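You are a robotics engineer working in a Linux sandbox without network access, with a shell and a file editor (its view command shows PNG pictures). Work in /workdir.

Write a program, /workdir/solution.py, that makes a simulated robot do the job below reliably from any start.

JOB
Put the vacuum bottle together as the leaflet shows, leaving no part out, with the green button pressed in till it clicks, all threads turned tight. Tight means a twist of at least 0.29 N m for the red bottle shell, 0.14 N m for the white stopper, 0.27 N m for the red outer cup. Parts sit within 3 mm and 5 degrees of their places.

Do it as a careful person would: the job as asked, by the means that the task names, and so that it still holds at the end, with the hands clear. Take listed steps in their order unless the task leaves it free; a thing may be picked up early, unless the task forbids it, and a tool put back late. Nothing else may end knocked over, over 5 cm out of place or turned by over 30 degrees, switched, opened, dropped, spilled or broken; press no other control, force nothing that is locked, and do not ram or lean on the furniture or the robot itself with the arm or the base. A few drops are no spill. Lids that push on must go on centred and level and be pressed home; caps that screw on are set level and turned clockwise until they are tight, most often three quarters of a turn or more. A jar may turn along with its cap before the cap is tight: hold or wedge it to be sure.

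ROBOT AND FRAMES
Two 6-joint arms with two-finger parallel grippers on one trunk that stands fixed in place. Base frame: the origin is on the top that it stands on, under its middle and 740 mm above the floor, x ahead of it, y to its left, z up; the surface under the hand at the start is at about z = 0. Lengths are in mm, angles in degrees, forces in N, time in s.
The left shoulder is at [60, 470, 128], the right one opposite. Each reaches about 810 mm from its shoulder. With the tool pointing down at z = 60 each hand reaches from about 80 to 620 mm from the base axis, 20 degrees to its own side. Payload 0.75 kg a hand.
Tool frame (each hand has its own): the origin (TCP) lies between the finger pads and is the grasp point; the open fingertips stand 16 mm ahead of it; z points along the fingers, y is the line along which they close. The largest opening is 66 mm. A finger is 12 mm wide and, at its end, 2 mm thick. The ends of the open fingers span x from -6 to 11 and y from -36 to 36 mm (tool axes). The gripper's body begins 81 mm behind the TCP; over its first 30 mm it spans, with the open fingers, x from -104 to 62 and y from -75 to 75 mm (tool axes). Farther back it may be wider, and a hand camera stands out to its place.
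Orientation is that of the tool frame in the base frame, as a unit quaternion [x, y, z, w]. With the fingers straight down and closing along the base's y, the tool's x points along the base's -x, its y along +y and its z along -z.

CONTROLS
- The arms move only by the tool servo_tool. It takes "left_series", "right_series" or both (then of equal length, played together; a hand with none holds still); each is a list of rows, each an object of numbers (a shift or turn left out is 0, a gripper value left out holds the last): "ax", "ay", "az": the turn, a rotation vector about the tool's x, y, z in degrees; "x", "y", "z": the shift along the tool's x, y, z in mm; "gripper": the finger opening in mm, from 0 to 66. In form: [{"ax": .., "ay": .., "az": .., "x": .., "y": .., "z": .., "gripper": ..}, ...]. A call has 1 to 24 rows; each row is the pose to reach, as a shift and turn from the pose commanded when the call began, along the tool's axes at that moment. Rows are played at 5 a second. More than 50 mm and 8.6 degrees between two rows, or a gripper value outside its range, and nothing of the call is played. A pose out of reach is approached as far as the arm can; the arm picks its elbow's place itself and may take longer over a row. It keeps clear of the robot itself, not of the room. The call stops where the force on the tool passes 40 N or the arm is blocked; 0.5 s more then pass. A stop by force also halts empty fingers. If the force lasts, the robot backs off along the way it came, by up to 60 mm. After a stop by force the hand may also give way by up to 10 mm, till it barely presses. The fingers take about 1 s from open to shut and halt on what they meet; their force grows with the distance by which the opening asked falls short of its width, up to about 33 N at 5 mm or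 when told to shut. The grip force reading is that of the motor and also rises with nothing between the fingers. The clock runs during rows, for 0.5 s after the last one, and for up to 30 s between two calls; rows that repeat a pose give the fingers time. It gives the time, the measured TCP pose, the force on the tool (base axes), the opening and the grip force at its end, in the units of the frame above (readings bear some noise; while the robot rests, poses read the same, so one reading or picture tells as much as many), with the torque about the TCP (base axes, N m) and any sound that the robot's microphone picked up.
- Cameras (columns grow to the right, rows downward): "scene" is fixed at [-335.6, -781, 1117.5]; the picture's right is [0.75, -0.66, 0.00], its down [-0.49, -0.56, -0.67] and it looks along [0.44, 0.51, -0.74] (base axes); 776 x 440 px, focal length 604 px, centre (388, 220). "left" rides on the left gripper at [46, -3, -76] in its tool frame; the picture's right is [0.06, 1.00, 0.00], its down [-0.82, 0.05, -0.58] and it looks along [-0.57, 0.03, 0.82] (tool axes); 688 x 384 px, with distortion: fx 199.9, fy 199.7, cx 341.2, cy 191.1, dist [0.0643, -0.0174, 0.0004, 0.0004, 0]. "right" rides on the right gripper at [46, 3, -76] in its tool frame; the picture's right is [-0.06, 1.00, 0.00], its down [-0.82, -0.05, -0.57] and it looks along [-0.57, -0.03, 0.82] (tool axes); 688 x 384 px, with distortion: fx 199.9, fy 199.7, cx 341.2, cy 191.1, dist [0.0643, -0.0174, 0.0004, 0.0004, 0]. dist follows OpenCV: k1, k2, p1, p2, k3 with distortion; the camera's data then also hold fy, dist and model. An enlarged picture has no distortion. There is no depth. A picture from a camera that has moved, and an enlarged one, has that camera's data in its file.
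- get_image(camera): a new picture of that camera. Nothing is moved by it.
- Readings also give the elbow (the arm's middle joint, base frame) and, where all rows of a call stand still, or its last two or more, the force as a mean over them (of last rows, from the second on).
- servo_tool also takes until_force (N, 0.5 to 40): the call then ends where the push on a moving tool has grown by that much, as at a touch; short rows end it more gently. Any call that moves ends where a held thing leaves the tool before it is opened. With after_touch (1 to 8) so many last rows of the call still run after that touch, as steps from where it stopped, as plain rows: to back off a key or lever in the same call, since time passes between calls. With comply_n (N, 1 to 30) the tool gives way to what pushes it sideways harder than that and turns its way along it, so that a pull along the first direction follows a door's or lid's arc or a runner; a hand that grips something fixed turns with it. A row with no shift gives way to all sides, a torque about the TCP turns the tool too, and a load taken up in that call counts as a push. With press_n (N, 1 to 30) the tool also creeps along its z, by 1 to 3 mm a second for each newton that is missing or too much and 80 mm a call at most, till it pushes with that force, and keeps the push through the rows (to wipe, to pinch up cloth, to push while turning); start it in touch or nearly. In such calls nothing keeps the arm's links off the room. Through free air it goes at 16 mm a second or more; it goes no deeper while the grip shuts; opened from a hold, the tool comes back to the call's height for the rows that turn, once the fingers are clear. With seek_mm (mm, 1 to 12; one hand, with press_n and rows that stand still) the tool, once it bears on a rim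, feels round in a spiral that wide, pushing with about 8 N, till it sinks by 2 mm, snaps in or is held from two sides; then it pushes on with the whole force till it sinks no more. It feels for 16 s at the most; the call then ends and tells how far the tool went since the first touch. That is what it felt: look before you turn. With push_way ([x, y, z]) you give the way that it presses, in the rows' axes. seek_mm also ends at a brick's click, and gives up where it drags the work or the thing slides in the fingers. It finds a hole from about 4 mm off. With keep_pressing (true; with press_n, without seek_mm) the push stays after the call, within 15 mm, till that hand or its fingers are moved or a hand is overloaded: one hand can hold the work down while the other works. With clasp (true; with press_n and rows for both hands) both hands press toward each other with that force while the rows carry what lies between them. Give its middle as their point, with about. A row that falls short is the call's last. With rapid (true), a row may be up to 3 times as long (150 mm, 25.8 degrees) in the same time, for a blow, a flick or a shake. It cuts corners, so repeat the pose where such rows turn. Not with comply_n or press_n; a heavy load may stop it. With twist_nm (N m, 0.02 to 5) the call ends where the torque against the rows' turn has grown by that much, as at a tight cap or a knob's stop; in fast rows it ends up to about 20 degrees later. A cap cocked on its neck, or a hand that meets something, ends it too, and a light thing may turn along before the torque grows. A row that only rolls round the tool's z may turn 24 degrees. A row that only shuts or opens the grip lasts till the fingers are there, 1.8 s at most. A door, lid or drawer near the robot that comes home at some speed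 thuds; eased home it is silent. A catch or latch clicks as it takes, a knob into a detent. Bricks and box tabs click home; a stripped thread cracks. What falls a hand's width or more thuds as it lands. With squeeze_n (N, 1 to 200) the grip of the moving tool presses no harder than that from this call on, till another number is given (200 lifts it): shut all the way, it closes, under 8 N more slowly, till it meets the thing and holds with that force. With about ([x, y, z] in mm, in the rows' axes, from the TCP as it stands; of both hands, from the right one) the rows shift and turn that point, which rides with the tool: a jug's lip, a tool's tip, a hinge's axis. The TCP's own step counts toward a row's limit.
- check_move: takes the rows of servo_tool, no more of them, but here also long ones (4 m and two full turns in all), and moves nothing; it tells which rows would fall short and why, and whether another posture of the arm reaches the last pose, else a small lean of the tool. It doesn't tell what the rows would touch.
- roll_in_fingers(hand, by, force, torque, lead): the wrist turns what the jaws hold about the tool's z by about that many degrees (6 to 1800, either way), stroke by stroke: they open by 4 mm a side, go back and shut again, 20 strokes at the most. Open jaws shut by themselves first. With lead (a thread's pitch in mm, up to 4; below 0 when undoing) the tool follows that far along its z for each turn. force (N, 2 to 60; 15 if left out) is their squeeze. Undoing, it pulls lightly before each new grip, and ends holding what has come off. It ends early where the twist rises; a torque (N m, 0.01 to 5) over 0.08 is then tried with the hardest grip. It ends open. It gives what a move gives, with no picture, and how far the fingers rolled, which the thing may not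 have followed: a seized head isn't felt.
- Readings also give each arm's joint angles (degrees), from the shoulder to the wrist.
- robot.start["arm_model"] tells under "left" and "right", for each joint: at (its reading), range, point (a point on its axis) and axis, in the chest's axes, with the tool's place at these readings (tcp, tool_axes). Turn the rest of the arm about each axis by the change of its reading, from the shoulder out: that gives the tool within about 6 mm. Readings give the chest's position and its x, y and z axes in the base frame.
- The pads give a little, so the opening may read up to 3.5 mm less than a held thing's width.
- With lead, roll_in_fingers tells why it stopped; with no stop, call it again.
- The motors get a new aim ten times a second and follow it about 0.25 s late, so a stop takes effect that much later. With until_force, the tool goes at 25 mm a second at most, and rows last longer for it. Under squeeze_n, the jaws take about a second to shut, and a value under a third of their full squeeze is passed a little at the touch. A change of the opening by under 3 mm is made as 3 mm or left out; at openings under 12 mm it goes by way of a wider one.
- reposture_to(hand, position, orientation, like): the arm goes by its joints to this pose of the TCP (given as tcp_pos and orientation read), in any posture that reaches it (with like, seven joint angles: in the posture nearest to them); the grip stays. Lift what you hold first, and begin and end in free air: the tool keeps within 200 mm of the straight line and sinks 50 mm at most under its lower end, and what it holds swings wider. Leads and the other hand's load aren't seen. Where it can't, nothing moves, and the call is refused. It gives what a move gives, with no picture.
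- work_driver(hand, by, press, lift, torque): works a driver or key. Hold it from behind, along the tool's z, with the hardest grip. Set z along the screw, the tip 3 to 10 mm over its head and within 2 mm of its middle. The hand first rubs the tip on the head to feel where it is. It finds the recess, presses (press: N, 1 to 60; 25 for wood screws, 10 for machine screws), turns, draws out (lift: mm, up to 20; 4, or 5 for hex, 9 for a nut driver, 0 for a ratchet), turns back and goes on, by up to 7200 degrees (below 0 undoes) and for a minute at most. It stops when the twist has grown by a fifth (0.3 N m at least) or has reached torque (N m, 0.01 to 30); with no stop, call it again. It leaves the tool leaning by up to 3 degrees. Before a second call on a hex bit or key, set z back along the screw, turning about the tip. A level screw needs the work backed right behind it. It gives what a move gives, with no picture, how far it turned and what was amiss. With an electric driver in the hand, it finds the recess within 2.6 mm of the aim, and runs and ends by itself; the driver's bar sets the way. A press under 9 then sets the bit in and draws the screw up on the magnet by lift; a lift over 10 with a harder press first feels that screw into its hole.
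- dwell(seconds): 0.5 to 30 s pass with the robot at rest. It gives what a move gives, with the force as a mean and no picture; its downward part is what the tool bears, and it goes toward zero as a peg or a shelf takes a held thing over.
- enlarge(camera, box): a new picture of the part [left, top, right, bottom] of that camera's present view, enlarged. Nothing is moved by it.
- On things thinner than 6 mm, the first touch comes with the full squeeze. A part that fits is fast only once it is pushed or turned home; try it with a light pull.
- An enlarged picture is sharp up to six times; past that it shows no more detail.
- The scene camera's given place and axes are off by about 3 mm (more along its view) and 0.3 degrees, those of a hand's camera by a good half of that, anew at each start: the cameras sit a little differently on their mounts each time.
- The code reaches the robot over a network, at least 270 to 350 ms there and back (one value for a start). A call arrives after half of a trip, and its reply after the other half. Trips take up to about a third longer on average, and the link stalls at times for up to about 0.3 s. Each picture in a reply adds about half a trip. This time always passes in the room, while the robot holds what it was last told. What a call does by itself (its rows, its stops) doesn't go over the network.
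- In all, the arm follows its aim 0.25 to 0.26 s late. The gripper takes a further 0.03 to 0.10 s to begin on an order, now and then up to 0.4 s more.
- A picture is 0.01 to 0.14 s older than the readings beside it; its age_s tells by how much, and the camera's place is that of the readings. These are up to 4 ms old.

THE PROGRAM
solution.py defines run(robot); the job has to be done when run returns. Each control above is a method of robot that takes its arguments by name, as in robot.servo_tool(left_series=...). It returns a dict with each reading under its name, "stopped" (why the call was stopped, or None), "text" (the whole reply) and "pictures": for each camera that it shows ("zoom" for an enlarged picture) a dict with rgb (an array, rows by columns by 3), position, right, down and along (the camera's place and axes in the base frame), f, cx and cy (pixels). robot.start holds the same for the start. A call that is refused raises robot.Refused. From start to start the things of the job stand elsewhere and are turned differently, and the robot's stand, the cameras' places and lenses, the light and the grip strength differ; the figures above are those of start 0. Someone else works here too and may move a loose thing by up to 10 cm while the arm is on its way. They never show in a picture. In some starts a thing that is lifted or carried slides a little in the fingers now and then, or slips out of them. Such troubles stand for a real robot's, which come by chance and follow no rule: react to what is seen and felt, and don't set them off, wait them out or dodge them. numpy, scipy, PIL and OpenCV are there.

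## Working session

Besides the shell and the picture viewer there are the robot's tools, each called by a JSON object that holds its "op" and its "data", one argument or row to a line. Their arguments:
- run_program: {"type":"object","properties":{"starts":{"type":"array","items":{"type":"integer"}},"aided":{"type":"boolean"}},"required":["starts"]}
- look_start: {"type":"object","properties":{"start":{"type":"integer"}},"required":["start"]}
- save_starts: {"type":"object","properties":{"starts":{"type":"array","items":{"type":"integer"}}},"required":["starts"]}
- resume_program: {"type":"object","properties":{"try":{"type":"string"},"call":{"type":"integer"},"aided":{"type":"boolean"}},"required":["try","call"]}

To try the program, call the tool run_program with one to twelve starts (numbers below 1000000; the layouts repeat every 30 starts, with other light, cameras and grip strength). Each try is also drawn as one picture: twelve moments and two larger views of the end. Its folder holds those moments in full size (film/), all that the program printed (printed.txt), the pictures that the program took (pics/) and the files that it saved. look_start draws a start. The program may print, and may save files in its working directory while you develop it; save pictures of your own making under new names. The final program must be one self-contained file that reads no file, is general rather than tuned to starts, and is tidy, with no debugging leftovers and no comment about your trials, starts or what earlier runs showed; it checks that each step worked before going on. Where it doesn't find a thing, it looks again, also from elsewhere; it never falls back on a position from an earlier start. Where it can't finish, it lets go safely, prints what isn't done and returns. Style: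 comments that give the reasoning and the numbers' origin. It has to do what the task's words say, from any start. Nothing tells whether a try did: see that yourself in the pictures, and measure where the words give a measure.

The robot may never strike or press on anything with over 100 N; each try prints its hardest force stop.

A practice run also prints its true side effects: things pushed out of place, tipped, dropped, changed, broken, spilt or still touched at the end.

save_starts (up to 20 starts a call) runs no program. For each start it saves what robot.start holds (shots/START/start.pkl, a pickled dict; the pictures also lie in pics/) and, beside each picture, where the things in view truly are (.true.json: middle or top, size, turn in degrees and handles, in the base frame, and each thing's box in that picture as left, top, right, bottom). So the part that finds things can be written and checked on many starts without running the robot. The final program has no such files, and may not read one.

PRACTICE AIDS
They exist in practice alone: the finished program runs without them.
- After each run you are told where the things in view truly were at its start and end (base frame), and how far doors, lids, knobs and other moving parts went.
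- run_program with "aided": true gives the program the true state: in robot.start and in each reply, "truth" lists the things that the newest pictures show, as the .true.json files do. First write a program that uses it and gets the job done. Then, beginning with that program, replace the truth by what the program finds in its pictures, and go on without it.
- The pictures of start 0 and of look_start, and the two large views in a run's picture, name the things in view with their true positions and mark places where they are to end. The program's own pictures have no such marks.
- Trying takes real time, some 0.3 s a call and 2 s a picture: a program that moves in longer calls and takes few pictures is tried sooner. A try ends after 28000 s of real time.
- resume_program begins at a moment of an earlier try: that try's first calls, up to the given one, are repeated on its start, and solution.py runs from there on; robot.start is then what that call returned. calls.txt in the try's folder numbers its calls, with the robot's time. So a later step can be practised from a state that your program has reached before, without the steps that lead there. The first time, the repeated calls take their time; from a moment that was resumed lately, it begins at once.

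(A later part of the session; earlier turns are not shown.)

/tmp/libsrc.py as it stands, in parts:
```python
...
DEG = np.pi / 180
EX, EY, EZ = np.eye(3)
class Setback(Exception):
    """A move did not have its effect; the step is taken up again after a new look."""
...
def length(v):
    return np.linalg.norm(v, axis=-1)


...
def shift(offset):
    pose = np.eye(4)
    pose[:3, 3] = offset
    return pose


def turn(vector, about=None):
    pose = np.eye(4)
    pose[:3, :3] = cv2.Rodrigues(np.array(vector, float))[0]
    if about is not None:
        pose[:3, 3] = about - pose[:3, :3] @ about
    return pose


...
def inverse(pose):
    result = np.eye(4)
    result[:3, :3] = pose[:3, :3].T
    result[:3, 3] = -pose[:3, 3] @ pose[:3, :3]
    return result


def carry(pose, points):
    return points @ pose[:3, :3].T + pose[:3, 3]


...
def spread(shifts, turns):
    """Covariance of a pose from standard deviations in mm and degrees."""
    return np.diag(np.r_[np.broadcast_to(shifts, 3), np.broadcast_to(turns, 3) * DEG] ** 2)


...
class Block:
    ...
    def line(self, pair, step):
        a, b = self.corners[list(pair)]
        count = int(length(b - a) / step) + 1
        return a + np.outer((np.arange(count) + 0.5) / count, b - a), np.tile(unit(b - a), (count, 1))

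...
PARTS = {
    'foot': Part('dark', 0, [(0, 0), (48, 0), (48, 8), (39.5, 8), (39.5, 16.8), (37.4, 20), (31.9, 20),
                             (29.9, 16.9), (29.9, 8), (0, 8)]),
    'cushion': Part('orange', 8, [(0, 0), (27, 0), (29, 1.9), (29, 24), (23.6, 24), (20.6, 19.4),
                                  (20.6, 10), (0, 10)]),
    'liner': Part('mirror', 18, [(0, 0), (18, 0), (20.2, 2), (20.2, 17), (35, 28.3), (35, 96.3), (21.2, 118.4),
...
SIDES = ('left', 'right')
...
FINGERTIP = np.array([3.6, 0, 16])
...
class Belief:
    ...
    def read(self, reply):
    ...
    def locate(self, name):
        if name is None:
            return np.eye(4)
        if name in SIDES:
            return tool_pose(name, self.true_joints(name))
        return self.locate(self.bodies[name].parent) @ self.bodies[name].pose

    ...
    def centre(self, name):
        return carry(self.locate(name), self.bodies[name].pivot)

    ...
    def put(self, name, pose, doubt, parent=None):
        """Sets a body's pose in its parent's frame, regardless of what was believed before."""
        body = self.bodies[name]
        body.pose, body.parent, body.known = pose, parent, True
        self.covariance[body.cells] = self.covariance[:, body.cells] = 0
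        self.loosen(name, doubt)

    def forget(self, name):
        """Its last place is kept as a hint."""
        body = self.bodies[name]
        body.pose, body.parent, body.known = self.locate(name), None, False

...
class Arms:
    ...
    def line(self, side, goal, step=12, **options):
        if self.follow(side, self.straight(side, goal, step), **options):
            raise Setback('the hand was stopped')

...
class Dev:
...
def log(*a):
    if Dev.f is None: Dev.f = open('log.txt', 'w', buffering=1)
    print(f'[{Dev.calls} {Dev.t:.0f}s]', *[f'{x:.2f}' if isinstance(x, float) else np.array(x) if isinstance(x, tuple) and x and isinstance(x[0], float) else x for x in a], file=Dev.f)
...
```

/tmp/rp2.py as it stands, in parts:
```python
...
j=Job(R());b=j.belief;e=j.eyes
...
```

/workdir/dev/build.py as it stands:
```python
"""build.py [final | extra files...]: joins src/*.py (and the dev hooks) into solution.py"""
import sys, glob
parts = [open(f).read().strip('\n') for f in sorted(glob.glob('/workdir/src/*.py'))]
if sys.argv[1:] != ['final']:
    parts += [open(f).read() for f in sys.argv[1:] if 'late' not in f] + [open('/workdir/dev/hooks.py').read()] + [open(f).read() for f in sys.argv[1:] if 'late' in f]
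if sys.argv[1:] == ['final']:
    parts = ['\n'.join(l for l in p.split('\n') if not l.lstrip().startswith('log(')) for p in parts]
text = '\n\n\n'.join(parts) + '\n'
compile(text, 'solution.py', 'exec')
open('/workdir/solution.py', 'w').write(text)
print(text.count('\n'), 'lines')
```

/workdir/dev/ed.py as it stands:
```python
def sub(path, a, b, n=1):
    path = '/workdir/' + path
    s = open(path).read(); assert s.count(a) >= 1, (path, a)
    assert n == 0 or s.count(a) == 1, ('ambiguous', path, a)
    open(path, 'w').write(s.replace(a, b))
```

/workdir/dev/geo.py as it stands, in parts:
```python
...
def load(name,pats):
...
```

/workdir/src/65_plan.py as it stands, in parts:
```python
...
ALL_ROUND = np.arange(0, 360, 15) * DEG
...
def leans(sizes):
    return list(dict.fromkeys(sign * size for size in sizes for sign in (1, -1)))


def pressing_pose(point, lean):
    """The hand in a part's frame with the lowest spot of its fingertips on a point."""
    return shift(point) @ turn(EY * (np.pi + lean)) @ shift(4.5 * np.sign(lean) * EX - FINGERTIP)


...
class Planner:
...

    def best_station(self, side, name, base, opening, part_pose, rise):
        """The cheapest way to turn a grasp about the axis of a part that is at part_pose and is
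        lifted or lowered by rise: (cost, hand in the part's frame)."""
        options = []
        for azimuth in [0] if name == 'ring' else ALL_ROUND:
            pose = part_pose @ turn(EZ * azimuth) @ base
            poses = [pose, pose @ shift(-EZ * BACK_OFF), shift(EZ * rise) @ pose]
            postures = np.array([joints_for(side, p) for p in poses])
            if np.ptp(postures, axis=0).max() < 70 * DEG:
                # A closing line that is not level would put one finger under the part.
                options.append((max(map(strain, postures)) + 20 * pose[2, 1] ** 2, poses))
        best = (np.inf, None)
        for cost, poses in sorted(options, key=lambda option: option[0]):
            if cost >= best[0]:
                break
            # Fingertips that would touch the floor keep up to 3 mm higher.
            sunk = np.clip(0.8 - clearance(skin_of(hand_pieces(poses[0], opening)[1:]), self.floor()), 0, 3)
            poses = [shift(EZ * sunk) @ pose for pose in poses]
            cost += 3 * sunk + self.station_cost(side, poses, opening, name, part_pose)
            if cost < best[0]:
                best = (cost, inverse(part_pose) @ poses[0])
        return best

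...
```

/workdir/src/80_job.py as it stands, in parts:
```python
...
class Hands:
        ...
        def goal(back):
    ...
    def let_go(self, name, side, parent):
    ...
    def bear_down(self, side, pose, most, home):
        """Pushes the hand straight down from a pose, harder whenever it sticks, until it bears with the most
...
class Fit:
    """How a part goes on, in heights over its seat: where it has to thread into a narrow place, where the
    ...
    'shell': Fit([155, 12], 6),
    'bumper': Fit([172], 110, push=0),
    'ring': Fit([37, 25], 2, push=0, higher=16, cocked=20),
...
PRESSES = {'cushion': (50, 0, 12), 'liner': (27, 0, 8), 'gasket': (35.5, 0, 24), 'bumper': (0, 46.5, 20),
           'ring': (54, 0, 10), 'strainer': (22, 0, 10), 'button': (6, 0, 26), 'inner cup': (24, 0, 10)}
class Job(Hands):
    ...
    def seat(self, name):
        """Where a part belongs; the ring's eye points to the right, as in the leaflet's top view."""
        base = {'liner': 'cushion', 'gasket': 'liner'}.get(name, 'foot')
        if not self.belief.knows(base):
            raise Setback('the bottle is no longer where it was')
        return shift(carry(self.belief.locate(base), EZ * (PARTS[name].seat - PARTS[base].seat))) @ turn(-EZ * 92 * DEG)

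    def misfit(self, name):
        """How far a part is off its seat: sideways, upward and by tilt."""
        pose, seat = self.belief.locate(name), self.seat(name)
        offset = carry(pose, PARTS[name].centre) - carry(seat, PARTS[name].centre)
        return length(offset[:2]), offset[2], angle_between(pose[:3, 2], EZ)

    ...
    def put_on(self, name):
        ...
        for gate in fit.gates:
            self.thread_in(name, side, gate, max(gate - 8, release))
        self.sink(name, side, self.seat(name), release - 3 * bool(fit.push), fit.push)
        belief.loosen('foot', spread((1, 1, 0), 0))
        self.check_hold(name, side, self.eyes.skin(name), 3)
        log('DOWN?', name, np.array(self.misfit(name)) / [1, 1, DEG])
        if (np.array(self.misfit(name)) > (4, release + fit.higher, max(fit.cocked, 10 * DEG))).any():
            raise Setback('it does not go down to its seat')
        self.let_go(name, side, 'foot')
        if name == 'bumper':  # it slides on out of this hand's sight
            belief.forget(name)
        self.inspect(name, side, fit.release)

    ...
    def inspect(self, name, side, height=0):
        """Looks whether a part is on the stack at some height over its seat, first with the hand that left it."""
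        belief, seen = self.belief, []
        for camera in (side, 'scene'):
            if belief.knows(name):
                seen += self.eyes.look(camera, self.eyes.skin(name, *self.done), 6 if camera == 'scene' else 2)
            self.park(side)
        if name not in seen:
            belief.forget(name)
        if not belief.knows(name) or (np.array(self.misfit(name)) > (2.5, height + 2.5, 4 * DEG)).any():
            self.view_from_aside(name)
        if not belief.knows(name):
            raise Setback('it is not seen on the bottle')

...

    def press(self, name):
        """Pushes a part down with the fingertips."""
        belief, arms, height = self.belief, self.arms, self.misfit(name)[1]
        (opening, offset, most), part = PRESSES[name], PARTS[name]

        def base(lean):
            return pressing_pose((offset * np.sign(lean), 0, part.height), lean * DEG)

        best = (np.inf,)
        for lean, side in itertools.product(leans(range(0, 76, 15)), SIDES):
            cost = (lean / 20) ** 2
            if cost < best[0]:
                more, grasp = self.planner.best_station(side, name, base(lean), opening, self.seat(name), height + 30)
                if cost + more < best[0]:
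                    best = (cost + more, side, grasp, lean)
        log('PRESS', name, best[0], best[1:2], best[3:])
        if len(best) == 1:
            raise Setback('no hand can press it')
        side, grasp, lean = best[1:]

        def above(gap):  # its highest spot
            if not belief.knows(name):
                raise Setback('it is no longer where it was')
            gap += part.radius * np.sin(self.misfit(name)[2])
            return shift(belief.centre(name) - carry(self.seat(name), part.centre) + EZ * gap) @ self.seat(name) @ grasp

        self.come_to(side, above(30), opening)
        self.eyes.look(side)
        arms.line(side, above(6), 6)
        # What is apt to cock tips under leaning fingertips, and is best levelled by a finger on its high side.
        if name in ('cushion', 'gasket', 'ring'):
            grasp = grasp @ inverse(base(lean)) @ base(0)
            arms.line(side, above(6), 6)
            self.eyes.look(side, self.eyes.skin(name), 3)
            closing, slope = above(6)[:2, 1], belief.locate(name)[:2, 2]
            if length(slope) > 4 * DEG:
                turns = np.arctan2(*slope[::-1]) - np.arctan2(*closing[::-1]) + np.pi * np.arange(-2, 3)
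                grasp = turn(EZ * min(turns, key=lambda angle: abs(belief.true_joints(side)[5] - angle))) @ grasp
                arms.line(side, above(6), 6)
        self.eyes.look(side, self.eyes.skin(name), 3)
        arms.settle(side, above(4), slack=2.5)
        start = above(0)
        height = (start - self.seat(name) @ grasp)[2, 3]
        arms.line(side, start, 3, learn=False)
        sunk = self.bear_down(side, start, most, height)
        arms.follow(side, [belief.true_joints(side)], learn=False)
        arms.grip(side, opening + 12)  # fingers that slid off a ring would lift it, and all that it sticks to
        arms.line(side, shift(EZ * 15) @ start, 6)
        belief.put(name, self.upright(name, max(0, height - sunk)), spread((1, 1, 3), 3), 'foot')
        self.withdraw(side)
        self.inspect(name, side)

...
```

```bash
cd /workdir && cp -r src /tmp/src_c && python3 - <<'E'
exec(open('/workdir/dev/ed.py').read())
sub('src/65_plan.py',"def best_station(self, side, name, base, opening, part_pose, rise):","def best_station(self, side, name, base, opening, part_pose, rise, azimuths=ALL_ROUND):")
sub('src/65_plan.py',"for azimuth in [0] if name == 'ring' else ALL_ROUND:","for azimuth in [0] if name == 'ring' else azimuths:")
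sub('src/80_job.py','''    def press(self, name):
        """Pushes a part down with the fingertips."""
        belief, arms, height = self.belief, self.arms, self.misfit(name)[1]
        (opening, offset, most), part = PRESSES[name], PARTS[name]

        def base(lean):
            return pressing_pose((offset * np.sign(lean), 0, part.height), lean * DEG)

        best = (np.inf,)
        for lean, side in itertools.product(leans(range(0, 76, 15)), SIDES):
            cost = (lean / 20) ** 2
            if cost < best[0]:
                more, grasp = self.planner.best_station(side, name, base(lean), opening, self.seat(name), height + 30)
                if cost + more < best[0]:
                    best = (cost + more, side, grasp, lean)
        log('PRESS', name, best[0], best[1:2], best[3:])
        if len(best) == 1:
            raise Setback('no hand can press it')
        side, grasp, lean = best[1:]
''','''    def pressing_station(self, name, rest):
        """How a hand best presses a part down to some height over its seat: (side, grasp, lean).
        A push beside the axis goes as near as it can to the high side; on the low side it would lock the part."""
        (opening, offset, _), goal, best = PRESSES[name], shift(EZ * rest) @ self.seat(name), (np.inf,)
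        x, y, _ = self.belief.locate(name)[:3, 2] @ goal[:3, :3]
        rise, asides = self.misfit(name)[1] - rest + 30, leans(range(0, 181, 30)) if offset else [0]
        for lean, aside, sign, side in itertools.product(range(0, 76, 15), asides, (1, -1), SIDES):
            cost = (lean / 20) ** 2 + (aside / 15) ** 2
            if cost < best[0]:
                base = pressing_pose((sign * offset, 0, PARTS[name].height), sign * lean * DEG)
                azimuths = [np.arctan2(-sign * y, -sign * x) + aside * DEG] if offset else ALL_ROUND
                more, grasp = self.planner.best_station(side, name, base, opening, goal, rise, azimuths)
                if cost + more < best[0]:
                    log('   option', lean * sign, aside, side, cost + more)
                    best = (cost + more, side, grasp, sign * lean * DEG)
        log('PRESS', name, best[0], best[1:2], best[3:])
        if len(best) == 1:
            raise Setback('no hand can press it')
        return best[1:]

    def press(self, name):
        """Pushes a part down with the fingertips. A cocked bumper only has to be levelled, and then slides on."""
        belief, arms, part, (opening, _, most) = self.belief, self.arms, PARTS[name], PRESSES[name]
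        rest = max(0, self.misfit(name)[1] - 5) if name == 'bumper' else 0
        side, grasp, lean = self.pressing_station(name, rest)
''')
sub('src/80_job.py',"grasp = grasp @ inverse(base(lean)) @ base(0)\n            arms.line(side, above(6), 6)","grasp = grasp @ inverse(pressing_pose(EZ * part.height, lean)) @ pressing_pose(EZ * part.height, 0)\n            arms.line(side, above(6), 6)")
sub('src/80_job.py',"sunk = self.bear_down(side, start, most, height)","sunk = self.bear_down(side, start, most, height - rest)")
sub('src/80_job.py',"""        self.let_go(name, side, 'foot')
        if name == 'bumper':  # it slides on out of this hand's sight
            belief.forget(name)
""","""        self.let_go(name, side, 'foot')
""")
sub('src/80_job.py',"""        belief, seen = self.belief, []
        for camera in (side, 'scene'):""","""        belief, seen = self.belief, []
        if name == 'bumper':  # it slides on out of that hand's sight
            belief.forget(name)
        for camera in (side, 'scene'):""")
sub('src/80_job.py',"'bumper': Fit([172], 110, push=0),","'bumper': Fit([172], 110, push=0, cocked=15),")
E
grep -n "cocked" src/80_job.py | cut -c1-150; awk 'length>120 && !/log\(/{print FILENAME": "FNR": "length}' src/*.py
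cat >> /tmp/rp2.py <<'E'
Dev.f=sys.stdout
import time
for h in (99,90,60,3):
  for az in (20,110,200,290):
    b.put('bumper',shift(EZ*(8+h))@turn(np.array([-np.sin(az*DEG),np.cos(az*DEG),0])*-6*DEG,PARTS['bumper'].centre),spread(1,1),'foot')
    Dev.f=open('/tmp/o.txt','w',buffering=1);t=time.time();s,g,l=j.pressing_station('bumper',max(0,h-5));tip=carry(j.seat('bumper')@g,FINGERTIP)-b.centre('foot')
    print(h,az,'->',s,round(l/DEG),'tip az',round(np.degrees(np.arctan2(tip[1],tip[0])))%360,'r',length(tip[:2]).round(1),open('/tmp/o.txt').read().split('\n')[-3][8:],round(time.time()-t,1))
E
python3 /tmp/rp2.py | tail -16
```

```text
226:    If it jams up to some mm higher than that and is cocked by up to some degrees, making it fast will mend it."""
228:    def __init__(self, gates, release=0, push=8, higher=4.5, cocked=7):
229:        self.gates, self.release, self.push, self.higher, self.cocked = gates, release, push, higher, cocked * DEG
236:    'cushion': Fit([12], higher=5.5, cocked=10),
238:    'gasket': Fit([21.6], 17.6, push=4, cocked=15),
240:    'bumper': Fit([172], 110, push=0, cocked=15),
241:    'ring': Fit([37, 25], 2, push=0, higher=16, cocked=20),
292:        return sideways < 5 and height < fit.release + fit.higher and tilt < fit.cocked
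473:        if (np.array(self.misfit(name)) > (4, release + fit.higher, max(fit.cocked, 10 * DEG))).any():
547:        """Pushes a part down with the fingertips. A cocked bumper only has to be levelled, and then slides on."""
99 20 -> left 0 tip az 20 r 46.5   option 0 0 left 0.49 0.5
99 110 -> left 0 tip az 102 r 46.5   option 0 0 left 0.37 0.0
99 200 -> left 0 tip az 199 r 46.5   option 0 0 left 0.57 0.0
99 290 -> left 0 tip az 298 r 46.5   option 0 0 left 1.53 0.0
90 20 -> left 45 tip az 50 r 43.3   option 45 30 left 9.44 0.1
90 110 -> left 0 tip az 72 r 46.5   option 0 -30 left 4.64 0.1
90 200 -> left 45 tip az 199 r 43.3   option 45 0 left 5.46 0.3
90 290 -> right -45 tip az 298 r 43.3   option -45 0 right 5.49 0.4
60 20 -> left 75 tip az 50 r 45.4   option 75 30 left 18.59 1.0
60 110 -> left 75 tip az 102 r 45.3   option 75 0 left 15.19 0.8
60 200 -> left 75 tip az 169 r 45.3   option 75 -30 left 18.96 0.8
60 290 -> right 75 tip az 298 r 45.3   option 75 0 right 14.67 0.7
3 20 -> left -75 tip az 50 r 45.4   option -75 30 left 19.19 0.9
3 110 -> left -75 tip az 102 r 45.3   option -75 0 left 18.35 0.7
3 200 -> left -75 tip az 169 r 45.3   option -75 -30 left 19.81 0.9
3 290 -> right -75 tip az 298 r 45.3   option -75 0 right 15.09 0.7
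```

```bash
cd /workdir && sed -e "s/^DONE, STOP_AT = .*/DONE, STOP_AT = 5, 'ring'/" -e "s/^FOOT, ON_STACK = .*/FOOT, ON_STACK = (309, 59), True/" dev/late_fresh.py > dev/late_bump.py && python3 dev/build.py dev/late_bump.py; for r in 030_start61 047_start2031; do grep -m1 -B12 "PRESS bumper" runs/$r/log.txt | grep " \. \|LOOK" | cut -c1-100; python3 -c "
import pickle
d=pickle.load(open('runs/$r/data.pkl','rb'))
print([t['centre'] for x in d[:{'030_start61':556,'047_start2031':370}['$r']] for t in x['r'].get('truth',[]) if t['name']=='red bottle shell'][-1])"; done
```

```text
2706 lines
[556 956s] LOOK left camera f190
[309.0, 11.0, 102.0]
[370 677s] LOOK left camera f205
[308.0, -41.0, 102.0]
```

{"op": "resume_program", "data": {
  "try": "058_start3034",
  "call": 364,
  "aided": true
}}

```text
start 3034: the program ran to its end; ended at 721 s after 48 calls; force stops 0; side effects: none; picture: runs/060_start3034/film.png
truly, at the start (base frame, mm): orange cushion middle [161.0, 147.0, 17.0], turned 65.0 degrees; bottle liner middle [367.0, 204.0, 81.0], turned 97.0 degrees; white gasket middle [187.0, -222.0, 14.0], turned -84.0 degrees; grey bumper ring middle [511.0, -264.0, 23.0], turned -87.0 degrees; yellow carrying ring middle [443.0, 396.0, 12.0], turned -134.0 degrees; tea strainer middle [459.0, 2.0, 30.0], turned 19.0 degrees; cream inner cup middle [369.0, -47.0, 30.0], turned -178.0 degrees; red bottle shell middle [493.0, 240.0, 51.0], turned 87.0 degrees; white stopper middle [197.0, 342.0, 23.0], turned -115.0 degrees; green pouring button middle [298.0, -325.0, 15.0], turned -90.0 degrees; red outer cup middle [533.0, -383.0, 39.0], turned -108.0 degrees; bottle foot middle [308.0, 60.0, 18.0], turned -90.0 degrees; bottle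 work board middle [363.0, 60.0, 10.0], turned -90.0 degrees; leaflet middle [658.0, 94.0, 133.0], turned -90.0 degrees
truly, at the end (base frame, mm): grey bumper ring middle [308.0, 58.0, 31.0], turned -23.0 degrees; yellow carrying ring middle [443.0, 396.0, 12.0], turned -134.0 degrees; tea strainer middle [459.0, 2.0, 30.0], turned 19.0 degrees; cream inner cup middle [369.0, -47.0, 30.0], turned -178.0 degrees; red bottle shell middle [308.0, 59.0, 102.0], turned 122.0 degrees; white stopper middle [197.0, 342.0, 23.0], turned -115.0 degrees; green pouring button middle [298.0, -325.0, 15.0], turned -90.0 degrees; red outer cup middle [533.0, -383.0, 39.0], turned -108.0 degrees; bottle foot middle [308.0, 59.0, 18.0], turned -95.0 degrees; bottle work board middle [363.0, 60.0, 10.0], turned -90.0 degrees; leaflet middle [658.0, 94.0, 133.0], turned -90.0 degrees
['foot', 'cushion', 'liner', 'gasket', 'shell', 'bumper']
```

```bash
cd /workdir && grep "STEP\|ON SEAT\|PRESS\|PUSH\|SEATED\|SETBACK\|ON STACK\|leant" runs/060_start3034/log.txt | cut -c1-140; sed -i "s/^FOOT, ON_STACK = .*/FOOT, ON_STACK = (309, 11), True/" dev/late_bump.py && python3 dev/build.py dev/late_bump.py
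```

```text
[1 0s] STEP bumper 1 
[13 0s] ON STACK? bumper 1.27
[23 674s] ON SEAT? bumper 1.97 100.12 8.49
[23 674s] ON SEAT? bumper 1.97 100.12 8.49
[23 674s] PRESS bumper 0.51 ('left',) [0.]
[32 696s] PUSH 4 sunk 10.76 off [-0.96  1.5 ] F [0.9, -0.9, 2.1] None
[33 697s] PUSH 4 sunk 17.90 off [1.   2.28] F [1.0, 0.1, 2.2] None
[34 698s] PUSH 4 sunk 20.82 off [3.1  3.16] F [2.3, 1.5, 4.1] None
[44 719s] ON STACK? bumper 1.30
[44 719s] SEATED? bumper [ 0.95 -1.31  0.18]
[44 719s] STEP ring 1 
2706 lines
```

{"op": "resume_program", "data": {
  "try": "030_start61",
  "call": 658,
  "aided": true
}}

```text
refused: try: one of 058_start3029, 058_start3027, 058_start3028, 058_start3035, 058_start3031, 058_start3025, 058_start3032, 058_start3030, 058_start3026, 058_start3024, 058_start3033, 060_start3034
```

```bash
cd /workdir && python3 dev/build.py final && python3 dev/lint.py; cp solution.py dev/final_d.py; diff dev/final_c.py solution.py
```

```text
2544 lines
unused local edges 200 {'eye'}
unused def run
undefined set()
long []
2384         print(f'{name}: twisted with {max(twists):.2f} N m')
2514                 print(f'{name}: {setback}')
2542         print(setback)
2544     print('Not done: ' + ', '.join(left) if left else 'The bottle is put together.')
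1216c1216
<     def best_station(self, side, name, base, opening, part_pose, rise):
---
>     def best_station(self, side, name, base, opening, part_pose, rise, azimuths=ALL_ROUND):
1220c1220
<         for azimuth in [0] if name == 'ring' else ALL_ROUND:
---
>         for azimuth in [0] if name == 'ring' else azimuths:
2030c2030
<     'bumper': Fit([172], 110, push=0),
---
>     'bumper': Fit([172], 110, push=0, cocked=15),
2257,2258d2256
<         if name == 'bumper':  # it slides on out of this hand's sight
<             belief.forget(name)
2281a2280,2281
>         if name == 'bumper':  # it slides on out of that hand's sight
>             belief.forget(name)
2306,2316c2306,2313
<     def press(self, name):
<         """Pushes a part down with the fingertips."""
<         belief, arms, height = self.belief, self.arms, self.misfit(name)[1]
<         (opening, offset, most), part = PRESSES[name], PARTS[name]
< 
<         def base(lean):
<             return pressing_pose((offset * np.sign(lean), 0, part.height), lean * DEG)
< 
<         best = (np.inf,)
<         for lean, side in itertools.product(leans(range(0, 76, 15)), SIDES):
<             cost = (lean / 20) ** 2
---
>     def pressing_station(self, name, rest):
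>         """How a hand best presses a part down to some height over its seat: (side, grasp, lean).
>         A push beside the axis goes as near as it can to the high side; on the low side it would lock the part."""
>         (opening, offset, _), goal, best = PRESSES[name], shift(EZ * rest) @ self.seat(name), (np.inf,)
>         x, y, _ = self.belief.locate(name)[:3, 2] @ goal[:3, :3]
>         rise, asides = self.misfit(name)[1] - rest + 30, leans(range(0, 181, 30)) if offset else [0]
>         for lean, aside, sign, side in itertools.product(range(0, 76, 15), asides, (1, -1), SIDES):
>             cost = (lean / 20) ** 2 + (aside / 15) ** 2
2318c2315,2317
<                 more, grasp = self.planner.best_station(side, name, base(lean), opening, self.seat(name), height + 30)
---
>                 base = pressing_pose((sign * offset, 0, PARTS[name].height), sign * lean * DEG)
>                 azimuths = [np.arctan2(-sign * y, -sign * x) + aside * DEG] if offset else ALL_ROUND
>                 more, grasp = self.planner.best_station(side, name, base, opening, goal, rise, azimuths)
2320c2319
<                     best = (cost + more, side, grasp, lean)
---
>                     best = (cost + more, side, grasp, sign * lean * DEG)
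2323c2322,2328
<         side, grasp, lean = best[1:]
---
>         return best[1:]
> 
>     def press(self, name):
>         """Pushes a part down with the fingertips. A cocked bumper only has to be levelled, and then slides on."""
>         belief, arms, part, (opening, _, most) = self.belief, self.arms, PARTS[name], PRESSES[name]
>         rest = max(0, self.misfit(name)[1] - 5) if name == 'bumper' else 0
>         side, grasp, lean = self.pressing_station(name, rest)
2336c2341
<             grasp = grasp @ inverse(base(lean)) @ base(0)
---
>             grasp = grasp @ inverse(pressing_pose(EZ * part.height, lean)) @ pressing_pose(EZ * part.height, 0)
2349c2354
<         sunk = self.bear_down(side, start, most, height)
---
>         sunk = self.bear_down(side, start, most, height - rest)
```

{"op": "run_program", "data": {
  "starts": [3036,3037,3038,3039,3040,3041,3042,3043,3044,3045,3046,3047],
  "aided": false
}}

```text
start 3036: the program ran to its end; ended at 1424 s after 794 calls; force stops 0; side effects: none; picture: runs/061_start3036/film.png
truly, at the start (base frame, mm): orange cushion middle [213.0, -162.0, 20.0], turned -42.0 degrees; bottle liner middle [389.0, -156.0, 81.0], turned -78.0 degrees; white gasket middle [166.0, -264.0, 11.0], turned 80.0 degrees; grey bumper ring middle [527.0, -288.0, 23.0], turned 144.0 degrees; yellow carrying ring middle [324.0, 398.0, 12.0], turned 13.0 degrees; tea strainer middle [324.0, 110.0, 30.0], turned -35.0 degrees; cream inner cup middle [461.0, 7.0, 30.0], turned 28.0 degrees; red bottle shell middle [428.0, 228.0, 51.0], turned 141.0 degrees; white stopper middle [227.0, 321.0, 23.0], turned -147.0 degrees; green pouring button middle [291.0, -394.0, 15.0], turned -23.0 degrees; red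 outer cup middle [320.0, -253.0, 41.0], turned 3.0 degrees; bottle foot middle [308.0, 10.0, 18.0], turned -90.0 degrees; bottle work board middle [363.0, 10.0, 10.0], turned -90.0 degrees; leaflet middle [656.0, 10.0, 133.0], turned -90.0 degrees
truly, at the end (base frame, mm): orange cushion middle [315.0, 10.0, 28.0], turned -83.0 degrees; bottle liner middle [315.0, 11.0, 98.0], turned -91.0 degrees; grey bumper ring middle [314.0, 11.0, 31.0], turned -146.0 degrees; yellow carrying ring middle [310.0, -3.0, 155.0], turned -111.0 degrees; tea strainer middle [315.0, 11.0, 176.0], turned -44.0 degrees; cream inner cup middle [315.0, 11.0, 198.0], turned -13.0 degrees; red bottle shell middle [315.0, 11.0, 102.0], turned 152.0 degrees; white stopper middle [315.0, 11.0, 192.0], turned 177.0 degrees; green pouring button middle [315.0, 11.0, 208.0], turned -4.0 degrees; red outer cup middle [315.0, 11.0, 191.0], turned 32.0 degrees; yellow teacloth middle [307.0, -554.0, 26.0], its own corners [[310.0, -523.0, 1.0], [400.0, -596.0, 1.0], [336.0, -497.0, 1.0], [192.0, -566.0, 1.0]], 17% lying open
cushion: it lies otherwise than was thought
shell: twisted with 0.56 N m
stopper: twisted with 0.41 N m
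outer cup: twisted with 0.49 N m
The bottle is put together.

start 3037: the program ran to its end; ended at 1644 s after 894 calls; force stops 0; side effects: none; picture: runs/061_start3037/film.png
truly, at the start (base frame, mm): orange cushion middle [208.0, 52.0, 20.0], turned 93.0 degrees; bottle liner middle [318.0, -110.0, 81.0], turned -90.0 degrees; white gasket middle [230.0, -268.0, 14.0], turned 5.0 degrees; grey bumper ring middle [464.0, -214.0, 23.0], turned 149.0 degrees; yellow carrying ring middle [433.0, 446.0, 12.0], turned -175.0 degrees; tea strainer middle [489.0, 149.0, 30.0], turned -81.0 degrees; cream inner cup middle [426.0, 43.0, 30.0], turned 99.0 degrees; red bottle shell middle [343.0, 223.0, 51.0], turned -5.0 degrees; white stopper middle [210.0, 342.0, 23.0], turned 178.0 degrees; green pouring button middle [309.0, -335.0, 15.0], turned 61.0 degrees; red outer cup middle [531.0, -359.0, 41.0], turned -68.0 degrees; bottle foot middle [308.0, 60.0, 18.0], turned -90.0 degrees; bottle work board middle [363.0, 60.0, 10.0], turned -90.0 degrees; leaflet middle [656.0, 60.0, 133.0], turned -90.0 degrees
truly, at the end (base frame, mm): bottle liner middle [308.0, 61.0, 98.0], turned 30.0 degrees; grey bumper ring middle [308.0, 61.0, 31.0], turned -167.0 degrees; yellow carrying ring middle [302.0, 47.0, 155.0], turned -109.0 degrees; cream inner cup middle [308.0, 61.0, 198.0], turned 163.0 degrees; red bottle shell middle [307.0, 61.0, 102.0], turned -84.0 degrees; red outer cup middle [307.0, 61.0, 191.0], turned -55.0 degrees; yellow teacloth middle [307.0, -504.0, 26.0], its own corners [[310.0, -473.0, 1.0], [400.0, -546.0, 1.0], [336.0, -447.0, 1.0], [192.0, -516.0, 1.0]], 17% lying open
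shell: twisted with 0.56 N m
stopper: twisted with 0.31 N m
outer cup: twisted with 0.68 N m
The bottle is put together.

start 3038: the program ran to its end; ended at 1448 s after 839 calls; force stops 0; side effects: none; picture: runs/061_start3038/film.png
truly, at the start (base frame, mm): orange cushion middle [196.0, 136.0, 20.0], turned -154.0 degrees; bottle liner middle [330.0, -141.0, 81.0], turned 7.0 degrees; white gasket middle [225.0, -344.0, 14.0], turned 158.0 degrees; grey bumper ring middle [440.0, -268.0, 23.0], turned -177.0 degrees; yellow carrying ring middle [502.0, 276.0, 12.0], turned -110.0 degrees; tea strainer middle [511.0, -49.0, 30.0], turned -69.0 degrees; cream inner cup middle [443.0, -75.0, 30.0], turned 84.0 degrees; red bottle shell middle [365.0, 155.0, 51.0], turned 129.0 degrees; white stopper middle [226.0, 225.0, 23.0], turned -153.0 degrees; green pouring button middle [303.0, -488.0, 15.0], turned -120.0 degrees; red outer cup middle [558.0, -310.0, 39.0], turned 48.0 degrees; bottle foot middle [308.0, -40.0, 18.0], turned -90.0 degrees; bottle work board middle [363.0, -40.0, 10.0], turned -90.0 degrees; leaflet middle [656.0, -40.0, 133.0], turned -90.0 degrees
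truly, at the end (base frame, mm): bottle liner middle [307.0, -42.0, 98.0], turned -2.0 degrees; grey bumper ring middle [306.0, -42.0, 31.0], turned -121.0 degrees; yellow carrying ring middle [302.0, -56.0, 155.0], turned -113.0 degrees; cream inner cup middle [307.0, -42.0, 198.0], turned 12.0 degrees; red bottle shell middle [307.0, -42.0, 102.0], turned 85.0 degrees; white stopper middle [307.0, -42.0, 192.0], turned -149.0 degrees; red outer cup middle [307.0, -42.0, 191.0], turned 87.0 degrees; yellow teacloth middle [307.0, -604.0, 26.0], its own corners [[310.0, -573.0, 1.0], [400.0, -646.0, 1.0], [336.0, -547.0, 1.0], [192.0, -616.0, 1.0]], 17% lying open
cushion: the hand was stopped
gasket: it lies otherwise than was thought
shell: twisted with 0.54 N m
strainer: the arm was stopped on its way
stopper: twisted with 0.53 N m
outer cup: twisted with 0.71 N m
The bottle is put together.

start 3039: the program ran to its end; ended at 1442 s after 818 calls; force stops 0; side effects: none; picture: runs/061_start3039/film.png
truly, at the start (base frame, mm): orange cushion middle [197.0, -102.0, 20.0], turned 30.0 degrees; bottle liner middle [318.0, -210.0, 81.0], turned -90.0 degrees; white gasket middle [229.0, -410.0, 14.0], turned -56.0 degrees; grey bumper ring middle [477.0, -321.0, 23.0], turned -76.0 degrees; yellow carrying ring middle [335.0, 282.0, 12.0], turned 38.0 degrees; tea strainer middle [401.0, -32.0, 30.0], turned -70.0 degrees; cream inner cup middle [487.0, -153.0, 30.0], turned 57.0 degrees; red bottle shell middle [418.0, 125.0, 51.0], turned -99.0 degrees; white stopper middle [220.0, 262.0, 23.0], turned 96.0 degrees; green pouring button middle [294.0, -395.0, 15.0], turned 136.0 degrees; red outer cup middle [380.0, -448.0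, 41.0], turned -106.0 degrees; bottle foot middle [308.0, -40.0, 18.0], turned -90.0 degrees; bottle work board middle [363.0, -40.0, 10.0], turned -90.0 degrees; leaflet middle [656.0, -40.0, 133.0], turned -90.0 degrees; yellow teacloth middle [307.0, -604.0, 26.0], its own corners [[310.0, -573.0, 1.0], [400.0, -646.0, 1.0], [336.0, -547.0, 1.0], [192.0, -616.0, 1.0]], 17% lying open
truly, at the end (base frame, mm): orange cushion middle [307.0, -41.0, 28.0], turned -47.0 degrees; bottle liner middle [307.0, -41.0, 98.0], turned -85.0 degrees; white gasket middle [307.0, -42.0, 155.0], turned 25.0 degrees; grey bumper ring middle [307.0, -41.0, 31.0], turned -35.0 degrees; yellow carrying ring middle [303.0, -56.0, 155.0], turned -105.0 degrees; tea strainer middle [307.0, -41.0, 176.0], turned 119.0 degrees; cream inner cup middle [307.0, -40.0, 198.0], turned 60.0 degrees; red bottle shell middle [306.0, -41.0, 102.0], turned 174.0 degrees; white stopper middle [306.0, -41.0, 192.0], turned 112.0 degrees; green pouring button middle [306.0, -41.0, 208.0], turned -162.0 degrees; red outer cup middle [306.0, -41.0, 191.0], turned -65.0 degrees; yellow teacloth middle [307.0, -604.0, 26.0], its own corners [[310.0, -573.0, 1.0], [400.0, -646.0, 1.0], [336.0, -547.0, 1.0], [192.0, -616.0, 1.0]], 17% lying open
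shell: twisted with 0.57 N m
strainer: it does not go down to its seat
stopper: twisted with 0.32 N m
outer cup: twisted with 0.55 N m
The bottle is put together.

start 3040: the program ran to its end; ended at 1527 s after 826 calls; force stops 0; side effects: none; picture: runs/061_start3040/film.png
truly, at the start (base frame, mm): orange cushion middle [187.0, -32.0, 20.0], turned -131.0 degrees; bottle liner middle [475.0, -84.0, 81.0], turned -31.0 degrees; white gasket middle [216.0, -468.0, 14.0], turned 30.0 degrees; grey bumper ring middle [442.0, -309.0, 23.0], turned -166.0 degrees; yellow carrying ring middle [462.0, 285.0, 12.0], turned -125.0 degrees; tea strainer middle [412.0, 9.0, 30.0], turned -66.0 degrees; cream inner cup middle [391.0, 116.0, 30.0], turned 5.0 degrees; red bottle shell middle [476.0, 160.0, 51.0], turned -109.0 degrees; white stopper middle [239.0, 261.0, 23.0], turned 8.0 degrees; green pouring button middle [290.0, -511.0, 9.0], turned -11.0 degrees; red outer cup middle [388.0, -459.0, 41.0], turned 53.0 degrees; bottle foot middle [308.0, -40.0, 18.0], turned -90.0 degrees; bottle work board middle [363.0, -40.0, 10.0], turned -90.0 degrees; leaflet middle [656.0, -40.0, 133.0], turned -90.0 degrees; yellow teacloth middle [307.0, -604.0, 26.0], its own corners [[310.0, -573.0, 1.0], [400.0, -646.0, 1.0], [336.0, -547.0, 1.0], [192.0, -616.0, 1.0]], 17% lying open
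truly, at the end (base frame, mm): bottle liner middle [305.0, -41.0, 98.0], turned -119.0 degrees; grey bumper ring middle [305.0, -41.0, 31.0], turned -100.0 degrees; yellow carrying ring middle [300.0, -57.0, 155.0], turned -109.0 degrees; tea strainer middle [306.0, -41.0, 176.0], turned -29.0 degrees; cream inner cup middle [306.0, -42.0, 198.0], turned 14.0 degrees; red bottle shell middle [305.0, -42.0, 102.0], turned 146.0 degrees; white stopper middle [305.0, -42.0, 192.0], turned 32.0 degrees; red outer cup middle [305.0, -42.0, 191.0], turned 107.0 degrees; yellow teacloth middle [307.0, -604.0, 26.0], its own corners [[310.0, -573.0, 1.0], [400.0, -646.0, 1.0], [336.0, -547.0, 1.0], [192.0, -617.0, 1.0]], 17% lying open
cushion: the hand was stopped
shell: twisted with 0.58 N m
stopper: twisted with 0.27 N m
outer cup: twisted with 0.50 N m
The bottle is put together.

start 3041: the program ran to its end; ended at 1390 s after 813 calls; force stops 0; side effects: none; picture: runs/061_start3041/film.png
truly, at the start (base frame, mm): orange cushion middle [251.0, 167.0, 20.0], turned -96.0 degrees; bottle liner middle [390.0, -116.0, 81.0], turned 105.0 degrees; white gasket middle [273.0, -261.0, 14.0], turned -15.0 degrees; grey bumper ring middle [397.0, -251.0, 23.0], turned 73.0 degrees; yellow carrying ring middle [485.0, 388.0, 12.0], turned 33.0 degrees; tea strainer middle [499.0, -113.0, 30.0], turned 104.0 degrees; cream inner cup middle [475.0, 29.0, 30.0], turned 107.0 degrees; red bottle shell middle [434.0, 194.0, 51.0], turned -21.0 degrees; white stopper middle [160.0, 328.0, 19.0], turned 60.0 degrees; green pouring button middle [276.0, -329.0, 15.0], turned -18.0 degrees; red outer cup middle [537.0, -344.0, 41.0], turned 115.0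 degrees; bottle foot middle [308.0, 60.0, 18.0], turned -90.0 degrees; bottle work board middle [363.0, 60.0, 10.0], turned -90.0 degrees; leaflet middle [664.0, 75.0, 133.0], turned -90.0 degrees
truly, at the end (base frame, mm): orange cushion middle [310.0, 61.0, 28.0], turned -171.0 degrees; bottle liner middle [310.0, 60.0, 98.0], turned 119.0 degrees; white gasket middle [310.0, 61.0, 155.0], turned 39.0 degrees; grey bumper ring middle [309.0, 60.0, 31.0], turned 127.0 degrees; yellow carrying ring middle [301.0, 48.0, 155.0], turned -123.0 degrees; red bottle shell middle [309.0, 60.0, 102.0], turned 29.0 degrees; red outer cup middle [309.0, 60.0, 191.0], turned 126.0 degrees; yellow teacloth middle [307.0, -504.0, 26.0], its own corners [[310.0, -473.0, 1.0], [400.0, -546.0, 1.0], [336.0, -447.0, 1.0], [192.0, -516.0, 1.0]], 17% lying open
shell: twisted with 0.52 N m
stopper: twisted with 0.40 N m
outer cup: twisted with 0.67 N m
The bottle is put together.

start 3042: the program ran to its end; ended at 1593 s after 870 calls; force stops 0; side effects: none; picture: runs/061_start3042/film.png
truly, at the start (base frame, mm): orange cushion middle [157.0, 207.0, 17.0], turned -172.0 degrees; bottle liner middle [318.0, -110.0, 81.0], turned -90.0 degrees; white gasket middle [162.0, -203.0, 10.0], turned -14.0 degrees; grey bumper ring middle [430.0, -217.0, 23.0], turned -4.0 degrees; yellow carrying ring middle [487.0, 375.0, 12.0], turned 78.0 degrees; tea strainer middle [487.0, -15.0, 30.0], turned 163.0 degrees; cream inner cup middle [508.0, 238.0, 30.0], turned -100.0 degrees; red bottle shell middle [402.0, 200.0, 51.0], turned 7.0 degrees; white stopper middle [194.0, 337.0, 23.0], turned -14.0 degrees; green pouring button middle [298.0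, -325.0, 15.0], turned -90.0 degrees; red outer cup middle [368.0, -338.0, 41.0], turned 177.0 degrees; bottle foot middle [308.0, 60.0, 18.0], turned -90.0 degrees; bottle work board middle [363.0, 60.0, 10.0], turned -90.0 degrees; leaflet middle [656.0, 60.0, 133.0], turned -90.0 degrees
truly, at the end (base frame, mm): bottle liner middle [306.0, 65.0, 98.0], turned -101.0 degrees; grey bumper ring middle [306.0, 66.0, 31.0], turned 63.0 degrees; yellow carrying ring middle [302.0, 50.0, 155.0], turned -105.0 degrees; cream inner cup middle [307.0, 66.0, 198.0], turned -128.0 degrees; red bottle shell middle [306.0, 65.0, 102.0], turned 47.0 degrees; red outer cup middle [306.0, 65.0, 191.0], turned -126.0 degrees; yellow teacloth middle [307.0, -504.0, 26.0], its own corners [[310.0, -473.0, 1.0], [400.0, -546.0, 1.0], [336.0, -447.0, 1.0], [192.0, -516.0, 1.0]], 17% lying open; bottle foot middle [306.0, 65.0, 18.0], turned -102.0 degrees
shell: twisted with 0.53 N m
stopper: twisted with 0.27 N m
outer cup: twisted with 0.65 N m
The bottle is put together.

start 3043: the program ran to its end; ended at 1539 s after 868 calls; force stops 0; side effects: none; picture: runs/061_start3043/film.png
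truly, at the start (base frame, mm): orange cushion middle [144.0, -103.0, 12.0], turned -169.0 degrees; bottle liner middle [318.0, -160.0, 81.0], turned -90.0 degrees; white gasket middle [193.0, -232.0, 14.0], turned 179.0 degrees; grey bumper ring middle [440.0, -258.0, 23.0], turned -81.0 degrees; yellow carrying ring middle [356.0, 423.0, 12.0], turned 129.0 degrees; tea strainer middle [456.0, -162.0, 30.0], turned -35.0 degrees; cream inner cup middle [506.0, 121.0, 30.0], turned 123.0 degrees; red bottle shell middle [423.0, 12.0, 51.0], turned 113.0 degrees; white stopper middle [167.0, 283.0, 20.0], turned -20.0 degrees; green pouring button middle [291.0, -344.0, 15.0], turned 101.0 degrees; red outer cup middle [503.0, -395.0, 41.0], turned 2.0 degrees; bottle foot middle [308.0, 10.0, 18.0], turned -90.0 degrees; bottle work board middle [363.0, 10.0, 10.0], turned -90.0 degrees; leaflet middle [656.0, 10.0, 133.0], turned -90.0 degrees
truly, at the end (base frame, mm): grey bumper ring middle [308.0, 17.0, 31.0], turned -49.0 degrees; yellow carrying ring middle [304.0, 2.0, 155.0], turned -106.0 degrees; tea strainer middle [308.0, 16.0, 176.0], turned -24.0 degrees; cream inner cup middle [308.0, 16.0, 198.0], turned 91.0 degrees; red bottle shell middle [308.0, 16.0, 102.0], turned 129.0 degrees; red outer cup middle [308.0, 16.0, 191.0], turned 14.0 degrees; yellow teacloth middle [307.0, -554.0, 26.0], its own corners [[310.0, -523.0, 1.0], [400.0, -596.0, 1.0], [336.0, -497.0, 1.0], [192.0, -566.0, 1.0]], 17% lying open
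shell: twisted with 0.52 N m
stopper: twisted with 0.30 N m
outer cup: twisted with 0.68 N m
The bottle is put together.

start 3044: the program ran to its end; ended at 1416 s after 812 calls; force stops 0; side effects: none; picture: runs/061_start3044/film.png
truly, at the start (base frame, mm): orange cushion middle [182.0, 19.0, 20.0], turned -12.0 degrees; bottle liner middle [318.0, -210.0, 81.0], turned -90.0 degrees; white gasket middle [207.0, -371.0, 14.0], turned 106.0 degrees; grey bumper ring middle [355.0, -324.0, 23.0], turned 13.0 degrees; yellow carrying ring middle [466.0, 341.0, 12.0], turned -154.0 degrees; tea strainer middle [397.0, -137.0, 30.0], turned 146.0 degrees; cream inner cup middle [420.0, 40.0, 30.0], turned 149.0 degrees; red bottle shell middle [395.0, 150.0, 51.0], turned 111.0 degrees; white stopper middle [190.0, 275.0, 23.0], turned 66.0 degrees; green pouring button middle [290.0, -476.0, 15.0], turned -107.0 degrees; red outer cup middle [470.0, -309.0, 41.0], turned -124.0 degrees; bottle foot middle [308.0, -40.0, 18.0], turned -90.0 degrees; bottle work board middle [363.0, -40.0, 10.0], turned -90.0 degrees; leaflet middle [656.0, -40.0, 133.0], turned -90.0 degrees
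truly, at the end (base frame, mm): orange cushion middle [303.0, -44.0, 28.0], turned -55.0 degrees; bottle liner middle [303.0, -44.0, 98.0], turned -103.0 degrees; grey bumper ring middle [302.0, -43.0, 31.0], turned 46.0 degrees; yellow carrying ring middle [296.0, -57.0, 155.0], turned -116.0 degrees; tea strainer middle [303.0, -43.0, 176.0], turned 85.0 degrees; cream inner cup middle [303.0, -43.0, 198.0], turned 160.0 degrees; red bottle shell middle [303.0, -43.0, 102.0], turned 92.0 degrees; white stopper middle [303.0, -43.0, 191.0], turned 99.0 degrees; red outer cup middle [303.0, -43.0, 191.0], turned -113.0 degrees; yellow teacloth middle [307.0, -604.0, 26.0], its own corners [[310.0, -573.0, 1.0], [400.0, -646.0, 1.0], [336.0, -547.0, 1.0], [192.0, -616.0, 1.0]], 17% lying open
shell: twisted with 0.51 N m
stopper: twisted with 0.64 N m
button: it is no longer where it was
outer cup: twisted with 0.70 N m
The bottle is put together.

start 3045: the program ran to its end; ended at 1423 s after 803 calls; force stops 0; side effects: none; picture: runs/061_start3045/film.png
truly, at the start (base frame, mm): orange cushion middle [126.0, 116.0, 12.0], turned 129.0 degrees; bottle liner middle [384.0, -113.0, 81.0], turned 60.0 degrees; white gasket middle [273.0, -347.0, 14.0], turned -126.0 degrees; grey bumper ring middle [424.0, -226.0, 23.0], turned 92.0 degrees; yellow carrying ring middle [390.0, 325.0, 12.0], turned 166.0 degrees; tea strainer middle [486.0, 7.0, 30.0], turned 32.0 degrees; cream inner cup middle [456.0, 154.0, 30.0], turned 13.0 degrees; red bottle shell middle [362.0, 154.0, 51.0], turned -79.0 degrees; white stopper middle [243.0, 380.0, 23.0], turned 117.0 degrees; green pouring button middle [294.0, -261.0, 15.0], turned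 -27.0 degrees; red outer cup middle [358.0, -335.0, 41.0], turned -38.0 degrees; bottle foot middle [308.0, 10.0, 18.0], turned -90.0 degrees; bottle work board middle [363.0, 10.0, 10.0], turned -90.0 degrees; leaflet middle [656.0, 10.0, 133.0], turned -90.0 degrees
truly, at the end (base frame, mm): bottle liner middle [311.0, 10.0, 98.0], turned 53.0 degrees; white gasket middle [311.0, 9.0, 155.0], turned -112.0 degrees; grey bumper ring middle [311.0, 10.0, 31.0], turned 145.0 degrees; yellow carrying ring middle [308.0, -6.0, 155.0], turned -98.0 degrees; cream inner cup middle [311.0, 10.0, 198.0], turned -31.0 degrees; red bottle shell middle [311.0, 9.0, 102.0], turned 54.0 degrees; white stopper middle [311.0, 9.0, 192.0], turned 89.0 degrees; green pouring button middle [311.0, 9.0, 208.0], turned 51.0 degrees; red outer cup middle [311.0, 9.0, 191.0], turned -9.0 degrees; yellow teacloth middle [307.0, -554.0, 26.0], its own corners [[310.0, -523.0, 1.0], [400.0, -596.0, 1.0], [336.0, -497.0, 1.0], [192.0, -566.0, 1.0]], 17% lying open
shell: twisted with 0.55 N m
stopper: twisted with 0.28 N m
outer cup: twisted with 0.58 N m
The bottle is put together.

start 3046: the program ran to its end; ended at 1437 s after 832 calls; force stops 0; side effects: none; picture: runs/061_start3046/film.png
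truly, at the start (base frame, mm): orange cushion middle [217.0, 126.0, 20.0], turned 140.0 degrees; bottle liner middle [409.0, -167.0, 81.0], turned -16.0 degrees; white gasket middle [186.0, -297.0, 14.0], turned 124.0 degrees; grey bumper ring middle [523.0, -279.0, 23.0], turned 84.0 degrees; yellow carrying ring middle [380.0, 391.0, 12.0], turned -108.0 degrees; tea strainer middle [506.0, 10.0, 30.0], turned 77.0 degrees; cream inner cup middle [494.0, 127.0, 30.0], turned 131.0 degrees; red bottle shell middle [369.0, 211.0, 51.0], turned -168.0 degrees; white stopper middle [253.0, 329.0, 23.0], turned 98.0 degrees; green pouring button middle [218.0, -221.0, 15.0], turned -53.0 degrees; red outer cup middle [384.0, -351.0, 41.0], turned -141.0 degrees; bottle foot middle [308.0, 10.0, 18.0], turned -90.0 degrees; bottle work board middle [363.0, 10.0, 10.0], turned -90.0 degrees; leaflet middle [656.0, 10.0, 133.0], turned -90.0 degrees
truly, at the end (base frame, mm): orange cushion middle [308.0, 17.0, 28.0], turned -118.0 degrees; bottle liner middle [307.0, 16.0, 98.0], turned -13.0 degrees; grey bumper ring middle [308.0, 17.0, 31.0], turned 123.0 degrees; yellow carrying ring middle [305.0, 2.0, 155.0], turned -98.0 degrees; cream inner cup middle [308.0, 17.0, 198.0], turned 107.0 degrees; red bottle shell middle [308.0, 17.0, 102.0], turned 122.0 degrees; white stopper middle [308.0, 17.0, 192.0], turned 69.0 degrees; red outer cup middle [308.0, 17.0, 192.0], turned -72.0 degrees; yellow teacloth middle [307.0, -554.0, 26.0], its own corners [[311.0, -523.0, 1.0], [401.0, -596.0, 1.0], [336.0, -496.0, 1.0], [192.0, -566.0, 1.0]], 17% lying open
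cushion: it lies otherwise than was thought
shell: twisted with 0.53 N m
stopper: twisted with 0.41 N m
outer cup: twisted with 0.50 N m
The bottle is put together.

start 3047: the program ran to its end; ended at 1530 s after 823 calls; force stops 0; side effects: none; picture: runs/061_start3047/film.png
truly, at the start (base frame, mm): orange cushion middle [258.0, 71.0, 20.0], turned -111.0 degrees; bottle liner middle [318.0, -210.0, 81.0], turned -90.0 degrees; grey bumper ring middle [542.0, -400.0, 23.0], turned -155.0 degrees; yellow carrying ring middle [372.0, 383.0, 12.0], turned 132.0 degrees; tea strainer middle [423.0, -165.0, 30.0], turned -179.0 degrees; cream inner cup middle [490.0, -238.0, 30.0], turned 18.0 degrees; red bottle shell middle [370.0, 127.0, 51.0], turned -170.0 degrees; white stopper middle [165.0, 279.0, 19.0], turned -112.0 degrees; green pouring button middle [301.0, -281.0, 15.0], turned -177.0 degrees; red outer cup middle [411.0, -454.0, 41.0], turned 106.0 degrees; bottle foot middle [308.0, -40.0, 18.0], turned -90.0 degrees; bottle work board middle [363.0, -40.0, 10.0], turned -90.0 degrees; leaflet middle [658.0, -40.0, 133.0], turned -90.0 degrees; yellow teacloth middle [307.0, -604.0, 26.0], its own corners [[310.0, -573.0, 1.0], [400.0, -646.0, 1.0], [336.0, -547.0, 1.0], [192.0, -616.0, 1.0]], 17% lying open
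truly, at the end (base frame, mm): orange cushion middle [307.0, -42.0, 28.0], turned -107.0 degrees; bottle liner middle [307.0, -42.0, 98.0], turned -88.0 degrees; grey bumper ring middle [308.0, -42.0, 31.0], turned -112.0 degrees; yellow carrying ring middle [305.0, -57.0, 155.0], turned -100.0 degrees; tea strainer middle [307.0, -42.0, 176.0], turned -176.0 degrees; cream inner cup middle [308.0, -42.0, 198.0], turned 28.0 degrees; red bottle shell middle [307.0, -42.0, 102.0], turned -86.0 degrees; red outer cup middle [307.0, -42.0, 191.0], turned 154.0 degrees; yellow teacloth middle [307.0, -604.0, 26.0], its own corners [[310.0, -573.0, 1.0], [400.0, -646.0, 1.0], [336.0, -547.0, 1.0], [192.0, -616.0, 1.0]], 17% lying open
shell: twisted with 0.56 N m
stopper: twisted with 0.28 N m
inner cup: the arm was stopped on its way
outer cup: twisted with 0.57 N m
The bottle is put together.
```

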